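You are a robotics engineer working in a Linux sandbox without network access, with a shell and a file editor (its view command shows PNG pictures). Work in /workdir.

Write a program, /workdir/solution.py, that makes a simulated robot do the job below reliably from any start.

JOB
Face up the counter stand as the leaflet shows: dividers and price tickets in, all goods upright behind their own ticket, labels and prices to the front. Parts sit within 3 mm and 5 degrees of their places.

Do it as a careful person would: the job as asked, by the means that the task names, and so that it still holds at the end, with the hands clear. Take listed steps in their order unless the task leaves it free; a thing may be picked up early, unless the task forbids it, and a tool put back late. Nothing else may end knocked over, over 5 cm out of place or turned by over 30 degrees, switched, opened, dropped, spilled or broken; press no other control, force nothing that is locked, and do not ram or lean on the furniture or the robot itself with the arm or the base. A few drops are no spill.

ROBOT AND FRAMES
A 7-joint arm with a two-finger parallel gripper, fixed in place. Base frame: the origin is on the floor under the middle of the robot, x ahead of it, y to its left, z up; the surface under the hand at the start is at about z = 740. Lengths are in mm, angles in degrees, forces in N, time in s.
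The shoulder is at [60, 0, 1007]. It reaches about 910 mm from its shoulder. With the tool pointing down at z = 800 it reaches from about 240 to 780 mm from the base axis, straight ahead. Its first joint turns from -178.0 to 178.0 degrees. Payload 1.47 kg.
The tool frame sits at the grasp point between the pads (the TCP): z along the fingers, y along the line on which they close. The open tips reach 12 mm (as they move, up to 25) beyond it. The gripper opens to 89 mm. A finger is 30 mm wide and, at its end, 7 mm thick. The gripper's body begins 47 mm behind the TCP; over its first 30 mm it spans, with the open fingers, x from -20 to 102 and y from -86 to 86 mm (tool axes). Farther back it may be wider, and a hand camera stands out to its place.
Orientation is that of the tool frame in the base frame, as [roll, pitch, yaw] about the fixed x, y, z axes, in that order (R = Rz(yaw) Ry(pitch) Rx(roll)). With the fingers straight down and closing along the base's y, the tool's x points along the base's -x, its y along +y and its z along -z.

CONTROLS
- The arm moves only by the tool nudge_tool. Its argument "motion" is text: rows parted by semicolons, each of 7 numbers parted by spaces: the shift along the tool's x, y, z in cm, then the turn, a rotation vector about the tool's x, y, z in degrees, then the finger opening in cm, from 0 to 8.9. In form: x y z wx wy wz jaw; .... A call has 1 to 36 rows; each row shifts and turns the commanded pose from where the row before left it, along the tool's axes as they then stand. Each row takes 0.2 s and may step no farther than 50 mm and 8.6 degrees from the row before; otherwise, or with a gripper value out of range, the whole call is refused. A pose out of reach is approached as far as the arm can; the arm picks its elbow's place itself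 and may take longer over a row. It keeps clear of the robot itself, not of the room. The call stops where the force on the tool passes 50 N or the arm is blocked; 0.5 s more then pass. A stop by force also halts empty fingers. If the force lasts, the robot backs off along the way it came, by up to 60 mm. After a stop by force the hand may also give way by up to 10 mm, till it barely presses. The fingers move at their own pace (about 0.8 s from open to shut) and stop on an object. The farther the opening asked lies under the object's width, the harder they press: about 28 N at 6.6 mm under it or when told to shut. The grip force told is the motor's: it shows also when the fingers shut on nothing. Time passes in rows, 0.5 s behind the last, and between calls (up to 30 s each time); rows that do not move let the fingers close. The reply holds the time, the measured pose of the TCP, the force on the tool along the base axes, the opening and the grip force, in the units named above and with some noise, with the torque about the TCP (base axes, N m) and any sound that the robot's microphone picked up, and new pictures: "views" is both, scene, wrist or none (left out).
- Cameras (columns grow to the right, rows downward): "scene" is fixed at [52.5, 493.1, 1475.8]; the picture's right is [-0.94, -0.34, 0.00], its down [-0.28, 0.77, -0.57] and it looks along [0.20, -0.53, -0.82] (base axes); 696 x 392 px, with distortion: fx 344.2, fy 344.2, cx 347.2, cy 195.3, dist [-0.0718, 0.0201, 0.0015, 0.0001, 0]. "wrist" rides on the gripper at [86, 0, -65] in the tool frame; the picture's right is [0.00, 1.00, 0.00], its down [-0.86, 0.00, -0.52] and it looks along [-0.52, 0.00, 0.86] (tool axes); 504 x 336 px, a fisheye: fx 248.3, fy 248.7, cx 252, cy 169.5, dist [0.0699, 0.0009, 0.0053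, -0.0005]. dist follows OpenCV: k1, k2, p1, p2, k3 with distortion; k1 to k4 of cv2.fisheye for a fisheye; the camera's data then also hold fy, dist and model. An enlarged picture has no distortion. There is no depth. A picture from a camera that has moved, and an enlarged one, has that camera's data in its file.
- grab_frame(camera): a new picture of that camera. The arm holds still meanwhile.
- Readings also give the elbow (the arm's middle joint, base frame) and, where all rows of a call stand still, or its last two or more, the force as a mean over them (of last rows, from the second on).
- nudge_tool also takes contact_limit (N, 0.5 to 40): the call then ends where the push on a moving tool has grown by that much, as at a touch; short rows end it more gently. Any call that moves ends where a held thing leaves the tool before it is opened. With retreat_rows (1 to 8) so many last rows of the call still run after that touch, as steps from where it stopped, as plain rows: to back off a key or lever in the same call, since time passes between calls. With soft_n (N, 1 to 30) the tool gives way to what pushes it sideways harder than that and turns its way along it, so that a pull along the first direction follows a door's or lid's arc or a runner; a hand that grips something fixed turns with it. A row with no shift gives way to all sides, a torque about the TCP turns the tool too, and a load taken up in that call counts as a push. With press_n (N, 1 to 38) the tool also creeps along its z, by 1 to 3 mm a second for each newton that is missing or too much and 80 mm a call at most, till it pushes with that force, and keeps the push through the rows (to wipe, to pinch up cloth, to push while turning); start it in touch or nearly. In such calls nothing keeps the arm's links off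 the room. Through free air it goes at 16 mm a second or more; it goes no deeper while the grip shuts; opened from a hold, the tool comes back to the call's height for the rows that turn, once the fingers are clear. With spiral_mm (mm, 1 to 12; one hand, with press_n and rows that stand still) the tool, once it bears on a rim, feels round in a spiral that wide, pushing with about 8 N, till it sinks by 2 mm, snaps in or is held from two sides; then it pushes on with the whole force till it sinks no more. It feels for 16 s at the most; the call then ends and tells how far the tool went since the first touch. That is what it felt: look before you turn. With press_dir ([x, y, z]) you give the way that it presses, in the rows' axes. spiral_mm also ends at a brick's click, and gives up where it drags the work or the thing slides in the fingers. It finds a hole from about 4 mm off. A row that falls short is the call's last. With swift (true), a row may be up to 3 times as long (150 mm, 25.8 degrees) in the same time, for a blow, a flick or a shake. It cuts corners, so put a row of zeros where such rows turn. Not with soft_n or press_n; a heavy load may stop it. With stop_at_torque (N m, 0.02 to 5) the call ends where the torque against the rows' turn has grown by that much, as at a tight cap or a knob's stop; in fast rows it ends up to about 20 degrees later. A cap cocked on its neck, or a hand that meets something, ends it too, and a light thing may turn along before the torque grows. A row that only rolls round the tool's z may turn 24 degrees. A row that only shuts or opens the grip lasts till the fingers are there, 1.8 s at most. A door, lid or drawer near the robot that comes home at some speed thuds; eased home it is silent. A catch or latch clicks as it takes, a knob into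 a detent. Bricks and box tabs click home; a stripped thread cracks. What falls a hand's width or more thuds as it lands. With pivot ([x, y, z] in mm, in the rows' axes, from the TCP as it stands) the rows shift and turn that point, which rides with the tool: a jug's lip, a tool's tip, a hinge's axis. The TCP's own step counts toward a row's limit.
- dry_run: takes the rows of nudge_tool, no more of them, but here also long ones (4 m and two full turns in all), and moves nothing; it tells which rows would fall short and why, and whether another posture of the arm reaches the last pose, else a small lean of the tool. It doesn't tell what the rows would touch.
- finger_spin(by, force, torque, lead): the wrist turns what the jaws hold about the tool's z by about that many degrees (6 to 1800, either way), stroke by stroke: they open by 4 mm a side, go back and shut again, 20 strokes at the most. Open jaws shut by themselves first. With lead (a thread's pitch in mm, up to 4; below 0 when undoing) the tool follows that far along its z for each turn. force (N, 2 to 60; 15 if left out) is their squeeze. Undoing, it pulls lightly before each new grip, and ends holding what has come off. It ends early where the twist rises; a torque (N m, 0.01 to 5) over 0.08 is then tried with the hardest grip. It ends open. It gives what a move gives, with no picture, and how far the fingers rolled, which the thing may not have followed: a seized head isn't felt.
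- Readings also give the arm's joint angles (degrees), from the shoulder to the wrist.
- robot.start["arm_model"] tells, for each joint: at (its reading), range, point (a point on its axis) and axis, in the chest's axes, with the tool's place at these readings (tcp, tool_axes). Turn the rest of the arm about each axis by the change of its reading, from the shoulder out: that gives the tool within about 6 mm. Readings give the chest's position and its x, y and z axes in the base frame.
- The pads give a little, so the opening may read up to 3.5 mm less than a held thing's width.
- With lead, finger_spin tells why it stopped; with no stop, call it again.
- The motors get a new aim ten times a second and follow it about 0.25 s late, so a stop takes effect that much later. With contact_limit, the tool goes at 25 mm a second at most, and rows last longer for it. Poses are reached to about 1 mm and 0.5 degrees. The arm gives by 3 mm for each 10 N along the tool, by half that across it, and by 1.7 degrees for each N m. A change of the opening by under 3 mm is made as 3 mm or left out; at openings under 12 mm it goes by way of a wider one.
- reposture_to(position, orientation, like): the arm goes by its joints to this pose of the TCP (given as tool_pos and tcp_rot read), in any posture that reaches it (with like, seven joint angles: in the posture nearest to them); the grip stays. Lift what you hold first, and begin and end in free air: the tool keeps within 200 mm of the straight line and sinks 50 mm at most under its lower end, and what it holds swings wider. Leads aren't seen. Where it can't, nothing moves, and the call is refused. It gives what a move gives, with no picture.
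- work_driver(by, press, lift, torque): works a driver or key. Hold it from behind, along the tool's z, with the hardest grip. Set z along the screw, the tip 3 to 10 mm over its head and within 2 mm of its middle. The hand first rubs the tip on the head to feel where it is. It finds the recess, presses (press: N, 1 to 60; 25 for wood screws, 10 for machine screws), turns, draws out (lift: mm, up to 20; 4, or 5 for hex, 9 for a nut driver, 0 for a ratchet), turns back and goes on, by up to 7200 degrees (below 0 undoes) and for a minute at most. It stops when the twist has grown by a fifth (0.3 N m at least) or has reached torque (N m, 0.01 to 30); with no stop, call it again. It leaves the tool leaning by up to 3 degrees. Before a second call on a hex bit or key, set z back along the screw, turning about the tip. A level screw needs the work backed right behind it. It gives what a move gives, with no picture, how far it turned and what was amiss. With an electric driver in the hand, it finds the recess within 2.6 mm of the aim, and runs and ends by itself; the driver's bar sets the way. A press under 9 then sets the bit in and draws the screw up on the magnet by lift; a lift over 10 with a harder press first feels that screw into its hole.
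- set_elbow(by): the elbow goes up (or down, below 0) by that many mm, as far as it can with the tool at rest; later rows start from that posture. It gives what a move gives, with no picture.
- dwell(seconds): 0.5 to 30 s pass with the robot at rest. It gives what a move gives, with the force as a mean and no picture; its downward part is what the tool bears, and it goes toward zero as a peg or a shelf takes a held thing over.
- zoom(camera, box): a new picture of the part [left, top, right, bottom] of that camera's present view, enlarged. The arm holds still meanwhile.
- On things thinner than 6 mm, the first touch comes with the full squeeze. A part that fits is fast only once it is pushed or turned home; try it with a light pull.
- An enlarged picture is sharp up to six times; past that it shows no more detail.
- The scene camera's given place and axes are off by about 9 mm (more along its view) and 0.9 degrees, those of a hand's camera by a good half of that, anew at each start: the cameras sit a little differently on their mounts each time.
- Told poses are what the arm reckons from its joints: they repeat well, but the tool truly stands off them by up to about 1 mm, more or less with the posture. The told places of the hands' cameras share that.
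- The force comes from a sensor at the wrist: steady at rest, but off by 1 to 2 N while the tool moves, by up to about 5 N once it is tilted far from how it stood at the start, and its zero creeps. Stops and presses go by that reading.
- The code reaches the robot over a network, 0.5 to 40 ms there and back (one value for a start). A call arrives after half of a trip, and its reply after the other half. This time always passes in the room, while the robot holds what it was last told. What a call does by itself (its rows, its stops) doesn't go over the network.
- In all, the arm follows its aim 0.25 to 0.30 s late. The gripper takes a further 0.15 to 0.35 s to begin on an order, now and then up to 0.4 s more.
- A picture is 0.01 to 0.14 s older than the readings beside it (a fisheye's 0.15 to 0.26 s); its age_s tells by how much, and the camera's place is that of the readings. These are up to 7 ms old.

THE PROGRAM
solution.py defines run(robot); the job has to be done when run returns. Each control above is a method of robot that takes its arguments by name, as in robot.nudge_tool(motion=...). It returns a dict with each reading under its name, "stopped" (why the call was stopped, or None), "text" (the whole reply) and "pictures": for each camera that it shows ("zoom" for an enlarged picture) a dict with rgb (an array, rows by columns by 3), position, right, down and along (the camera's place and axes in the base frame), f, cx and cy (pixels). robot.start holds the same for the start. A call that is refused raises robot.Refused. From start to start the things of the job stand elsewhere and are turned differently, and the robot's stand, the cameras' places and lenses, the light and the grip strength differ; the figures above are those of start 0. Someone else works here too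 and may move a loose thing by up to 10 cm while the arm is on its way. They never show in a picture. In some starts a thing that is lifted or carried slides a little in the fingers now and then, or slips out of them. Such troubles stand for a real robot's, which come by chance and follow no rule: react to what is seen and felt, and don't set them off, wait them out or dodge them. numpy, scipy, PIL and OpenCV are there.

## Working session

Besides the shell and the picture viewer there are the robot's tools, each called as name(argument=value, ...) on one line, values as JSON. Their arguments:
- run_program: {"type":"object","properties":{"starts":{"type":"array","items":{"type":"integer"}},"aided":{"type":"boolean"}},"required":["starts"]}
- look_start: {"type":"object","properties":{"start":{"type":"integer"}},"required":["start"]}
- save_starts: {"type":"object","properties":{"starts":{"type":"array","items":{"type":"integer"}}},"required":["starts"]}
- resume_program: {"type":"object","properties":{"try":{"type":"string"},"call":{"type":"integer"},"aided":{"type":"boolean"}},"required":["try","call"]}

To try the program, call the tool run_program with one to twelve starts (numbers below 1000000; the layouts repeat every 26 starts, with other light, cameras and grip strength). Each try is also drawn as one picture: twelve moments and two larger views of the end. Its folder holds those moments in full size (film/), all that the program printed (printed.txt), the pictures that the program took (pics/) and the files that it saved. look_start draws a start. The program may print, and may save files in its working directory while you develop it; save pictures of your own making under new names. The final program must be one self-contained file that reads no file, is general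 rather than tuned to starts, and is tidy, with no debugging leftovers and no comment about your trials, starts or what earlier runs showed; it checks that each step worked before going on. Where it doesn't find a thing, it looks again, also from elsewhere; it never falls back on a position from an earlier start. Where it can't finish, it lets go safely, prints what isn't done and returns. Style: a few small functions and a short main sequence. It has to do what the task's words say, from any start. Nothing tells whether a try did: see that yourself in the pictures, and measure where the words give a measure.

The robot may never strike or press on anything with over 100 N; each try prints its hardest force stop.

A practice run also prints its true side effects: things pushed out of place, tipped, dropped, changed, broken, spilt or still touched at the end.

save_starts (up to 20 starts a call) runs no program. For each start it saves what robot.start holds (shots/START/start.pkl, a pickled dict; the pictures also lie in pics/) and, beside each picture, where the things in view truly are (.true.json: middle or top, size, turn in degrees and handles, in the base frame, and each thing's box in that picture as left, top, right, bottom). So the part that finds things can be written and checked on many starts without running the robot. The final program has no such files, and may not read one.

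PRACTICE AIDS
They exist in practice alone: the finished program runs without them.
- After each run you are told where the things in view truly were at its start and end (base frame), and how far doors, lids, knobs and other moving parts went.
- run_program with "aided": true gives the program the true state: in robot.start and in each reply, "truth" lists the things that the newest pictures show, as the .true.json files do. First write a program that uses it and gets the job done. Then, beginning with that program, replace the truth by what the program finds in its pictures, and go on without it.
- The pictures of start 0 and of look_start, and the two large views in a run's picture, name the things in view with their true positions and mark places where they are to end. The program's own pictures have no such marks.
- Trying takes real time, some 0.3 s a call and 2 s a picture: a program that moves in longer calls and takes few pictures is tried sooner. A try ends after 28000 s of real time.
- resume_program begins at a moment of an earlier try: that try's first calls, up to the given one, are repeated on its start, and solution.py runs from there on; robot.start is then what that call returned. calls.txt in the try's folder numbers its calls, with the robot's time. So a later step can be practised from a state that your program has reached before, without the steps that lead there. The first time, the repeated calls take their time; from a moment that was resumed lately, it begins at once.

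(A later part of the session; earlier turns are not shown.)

View /workdir/runs/061_start314/film.png

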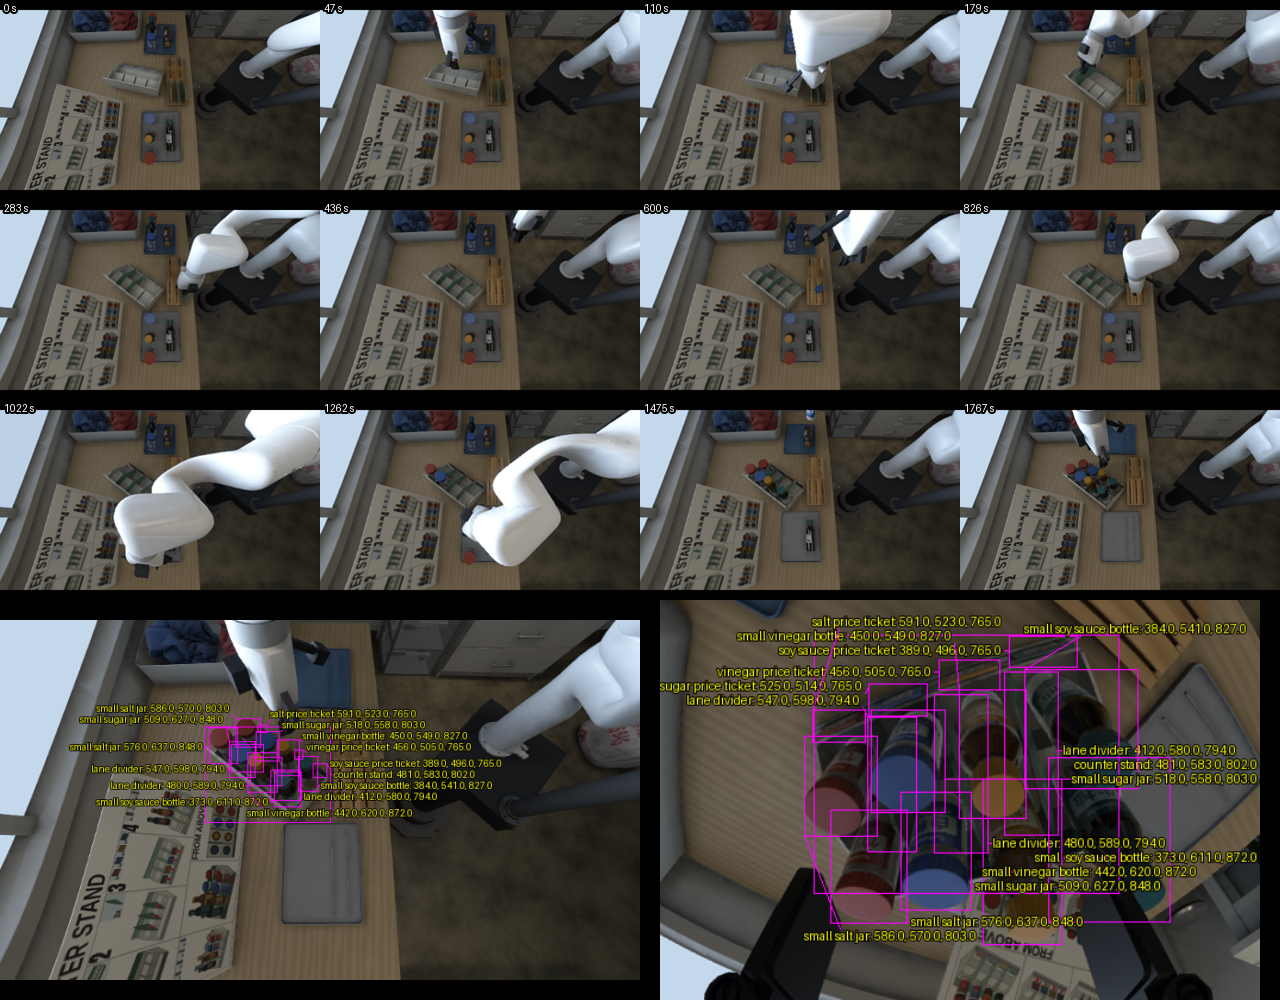

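run_program(starts=[324,325], aided=false)

```text
start 324: the program ran to its end; ended at 1198 s after 764 calls; force stops 0; side effects: none; picture: runs/062_start324/film.png
truly, at the start (base frame, mm): counter stand middle [385.0, 504.0, 802.0], turned -28.0 degrees; lane divider middle [162.0, 395.0, 787.0], turned 45.0 degrees; lane divider middle [187.0, 421.0, 787.0], turned 45.0 degrees; lane divider middle [213.0, 446.0, 787.0], turned 45.0 degrees; soy sauce price ticket middle [344.0, 306.0, 764.0], turned -45.0 degrees; small soy sauce bottle middle [50.0, 615.0, 767.0], turned 45.0 degrees; small soy sauce bottle middle [566.0, 240.0, 819.0], turned 124.0 degrees; vinegar price ticket middle [250.0, 316.0, 764.0], turned -45.0 degrees; small vinegar bottle middle [117.0, 689.0, 819.0], turned -120.0 degrees; small vinegar bottle middle [490.0, 175.0, 767.0], turned -136.0 degrees; sugar price ticket middle [302.0, 264.0, 764.0], turned -45.0 degrees; small sugar jar middle [176.0, 630.0, 795.0], turned 15.0 degrees; small sugar jar middle [508.0, 301.0, 795.0], turned 174.0 degrees; salt price ticket middle [292.0, 359.0, 764.0], turned -45.0 degrees; small salt jar middle [57.0, 749.0, 795.0], turned 85.0 degrees; small salt jar middle [612.0, 163.0, 795.0], turned -76.0 degrees
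truly, at the end (base frame, mm): counter stand middle [385.0, 504.0, 802.0], turned -28.0 degrees; lane divider middle [328.0, 540.0, 794.0], turned -28.0 degrees; lane divider middle [388.0, 509.0, 794.0], turned -28.0 degrees; lane divider middle [448.0, 476.0, 794.0], turned -28.0 degrees; soy sauce price ticket middle [261.0, 488.0, 765.0], turned -29.0 degrees; small soy sauce bottle middle [282.0, 527.0, 827.0], turned -28.0 degrees; small soy sauce bottle middle [314.0, 588.0, 872.0], turned -30.0 degrees; vinegar price ticket middle [320.0, 454.0, 765.0], turned -29.0 degrees; small vinegar bottle middle [375.0, 555.0, 872.0], turned -28.0 degrees; small vinegar bottle middle [342.0, 495.0, 827.0], turned -27.0 degrees; sugar price ticket middle [381.0, 423.0, 765.0], turned -29.0 degrees; small sugar jar middle [402.0, 463.0, 803.0], turned -28.0 degrees; small sugar jar middle [435.0, 524.0, 848.0], turned -28.0 degrees; salt price ticket middle [440.0, 391.0, 765.0], turned -28.0 degrees; small salt jar middle [462.0, 431.0, 803.0], turned -29.0 degrees; small salt jar middle [495.0, 492.0, 848.0], turned -28.0 degrees
The stand is faced up.

start 325: the program ran to its end; ended at 1151 s after 735 calls; force stops 0; side effects: none; picture: runs/062_start325/film.png
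truly, at the start (base frame, mm): counter stand middle [333.0, 480.0, 802.0], turned -44.0 degrees; lane divider middle [122.0, 362.0, 787.0], turned 47.0 degrees; lane divider middle [146.0, 389.0, 787.0], turned 47.0 degrees; lane divider middle [171.0, 415.0, 787.0], turned 47.0 degrees; soy sauce price ticket middle [307.0, 279.0, 764.0], turned -43.0 degrees; small soy sauce bottle middle [14.0, 580.0, 767.0], turned 45.0 degrees; small soy sauce bottle middle [527.0, 209.0, 819.0], turned 125.0 degrees; vinegar price ticket middle [212.0, 286.0, 764.0], turned -43.0 degrees; small vinegar bottle middle [81.0, 654.0, 819.0], turned -120.0 degrees; small vinegar bottle middle [453.0, 141.0, 767.0], turned -135.0 degrees; sugar price ticket middle [266.0, 236.0, 764.0], turned -43.0 degrees; small sugar jar middle [141.0, 595.0, 795.0], turned 15.0 degrees; small sugar jar middle [467.0, 268.0, 795.0], turned 175.0 degrees; salt price ticket middle [253.0, 330.0, 764.0], turned -43.0 degrees; small salt jar middle [22.0, 713.0, 795.0], turned 85.0 degrees; small salt jar middle [607.0, 146.0, 795.0], turned -81.0 degrees
truly, at the end (base frame, mm): counter stand middle [333.0, 480.0, 802.0], turned -44.0 degrees; lane divider middle [386.0, 436.0, 794.0], turned -44.0 degrees; lane divider middle [337.0, 485.0, 794.0], turned -44.0 degrees; lane divider middle [288.0, 531.0, 794.0], turned -44.0 degrees; soy sauce price ticket middle [209.0, 498.0, 765.0], turned -44.0 degrees; small soy sauce bottle middle [239.0, 530.0, 827.0], turned -45.0 degrees; small soy sauce bottle middle [289.0, 582.0, 872.0], turned -44.0 degrees; vinegar price ticket middle [258.0, 451.0, 765.0], turned -43.0 degrees; small vinegar bottle middle [338.0, 534.0, 872.0], turned -45.0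 degrees; small vinegar bottle middle [289.0, 484.0, 827.0], turned -44.0 degrees; sugar price ticket middle [306.0, 404.0, 765.0], turned -44.0 degrees; small sugar jar middle [337.0, 435.0, 803.0], turned -43.0 degrees; small sugar jar middle [386.0, 485.0, 848.0], turned -46.0 degrees; salt price ticket middle [355.0, 357.0, 765.0], turned -43.0 degrees; small salt jar middle [386.0, 389.0, 803.0], turned -45.0 degrees; small salt jar middle [434.0, 438.0, 848.0], turned -44.0 degrees
The stand is faced up.
```

```bash
cd /workdir && cat > dev/ends062.txt <<'EOF'
324: counter stand middle [385.0, 504.0, 802.0], turned -28.0 degrees; lane divider middle [328.0, 540.0, 794.0], turned -28.0 degrees; lane divider middle [388.0, 509.0, 794.0], turned -28.0 degrees; lane divider middle [448.0, 476.0, 794.0], turned -28.0 degrees; soy sauce price ticket middle [261.0, 488.0, 765.0], turned -29.0 degrees; small soy sauce bottle middle [282.0, 527.0, 827.0], turned -28.0 degrees; small soy sauce bottle middle [314.0, 588.0, 872.0], turned -30.0 degrees; vinegar price ticket middle [320.0, 454.0, 765.0], turned -29.0 degrees; small vinegar bottle middle [375.0, 555.0, 872.0], turned -28.0 degrees; small vinegar bottle middle [342.0, 495.0, 827.0], turned -27.0 degrees; sugar price ticket middle [381.0, 423.0, 765.0], turned -29.0 degrees; small sugar jar middle [402.0, 463.0, 803.0], turned -28.0 degrees; small sugar jar middle [435.0, 524.0, 848.0], turned -28.0 degrees; salt price ticket middle [440.0, 391.0, 765.0], turned -28.0 degrees; small salt jar middle [462.0, 431.0, 803.0], turned -29.0 degrees; small salt jar middle [495.0, 492.0, 848.0], turned -28.0 degrees
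325: counter stand middle [333.0, 480.0, 802.0], turned -44.0 degrees; lane divider middle [386.0, 436.0, 794.0], turned -44.0 degrees; lane divider middle [337.0, 485.0, 794.0], turned -44.0 degrees; lane divider middle [288.0, 531.0, 794.0], turned -44.0 degrees; soy sauce price ticket middle [209.0, 498.0, 765.0], turned -44.0 degrees; small soy sauce bottle middle [239.0, 530.0, 827.0], turned -45.0 degrees; small soy sauce bottle middle [289.0, 582.0, 872.0], turned -44.0 degrees; vinegar price ticket middle [258.0, 451.0, 765.0], turned -43.0 degrees; small vinegar bottle middle [338.0, 534.0, 872.0], turned -45.0 degrees; small vinegar bottle middle [289.0, 484.0, 827.0], turned -44.0 degrees; sugar price ticket middle [306.0, 404.0, 765.0], turned -44.0 degrees; small sugar jar middle [337.0, 435.0, 803.0], turned -43.0 degrees; small sugar jar middle [386.0, 485.0, 848.0], turned -46.0 degrees; salt price ticket middle [355.0, 357.0, 765.0], turned -43.0 degrees; small salt jar middle [386.0, 389.0, 803.0], turned -45.0 degrees; small salt jar middle [434.0, 438.0, 848.0], turned -44.0 degrees
EOF
python3 dev/ends.py dev/ends062.txt; cmp solution.py runs/062_start325/solution.py && echo "solution.py is the file that was tried"; grep -c "" runs/06[12]_*/printed.txt; grep -h -E "slipped out|slid too|met something|left the tool" runs/06[12]_*/printed.txt | sed 's/.*\(slipped out\|slid too far\|met something\|left the tool\).*/\1/' | sort | uniq -c
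```

```text
324 15 rounded yaw: 1.6 soy sauce price ticket | fitted yaw -0.15: 1.4 lane divider [ 0.8 -1.1  0. ] | angle -1.8 small soy sauce bottle back
325 15 rounded yaw: 1.9 small soy sauce bottle back | fitted yaw -0.10: 1.7 small soy sauce bottle back [-0.6  1.6  0. ] | angle -1.9 small sugar jar back
solution.py is the file that was tried
runs/061_start312/printed.txt:2
runs/061_start313/printed.txt:2
runs/061_start314/printed.txt:7
runs/061_start315/printed.txt:2
runs/061_start316/printed.txt:3
runs/061_start317/printed.txt:1
runs/061_start318/printed.txt:3
runs/061_start319/printed.txt:2
runs/061_start320/printed.txt:5
runs/061_start321/printed.txt:2
runs/061_start322/printed.txt:1
runs/061_start323/printed.txt:1
runs/062_start324/printed.txt:1
runs/062_start325/printed.txt:1
      3 left the tool
      4 met something
      4 slid too far
      4 slipped out
```

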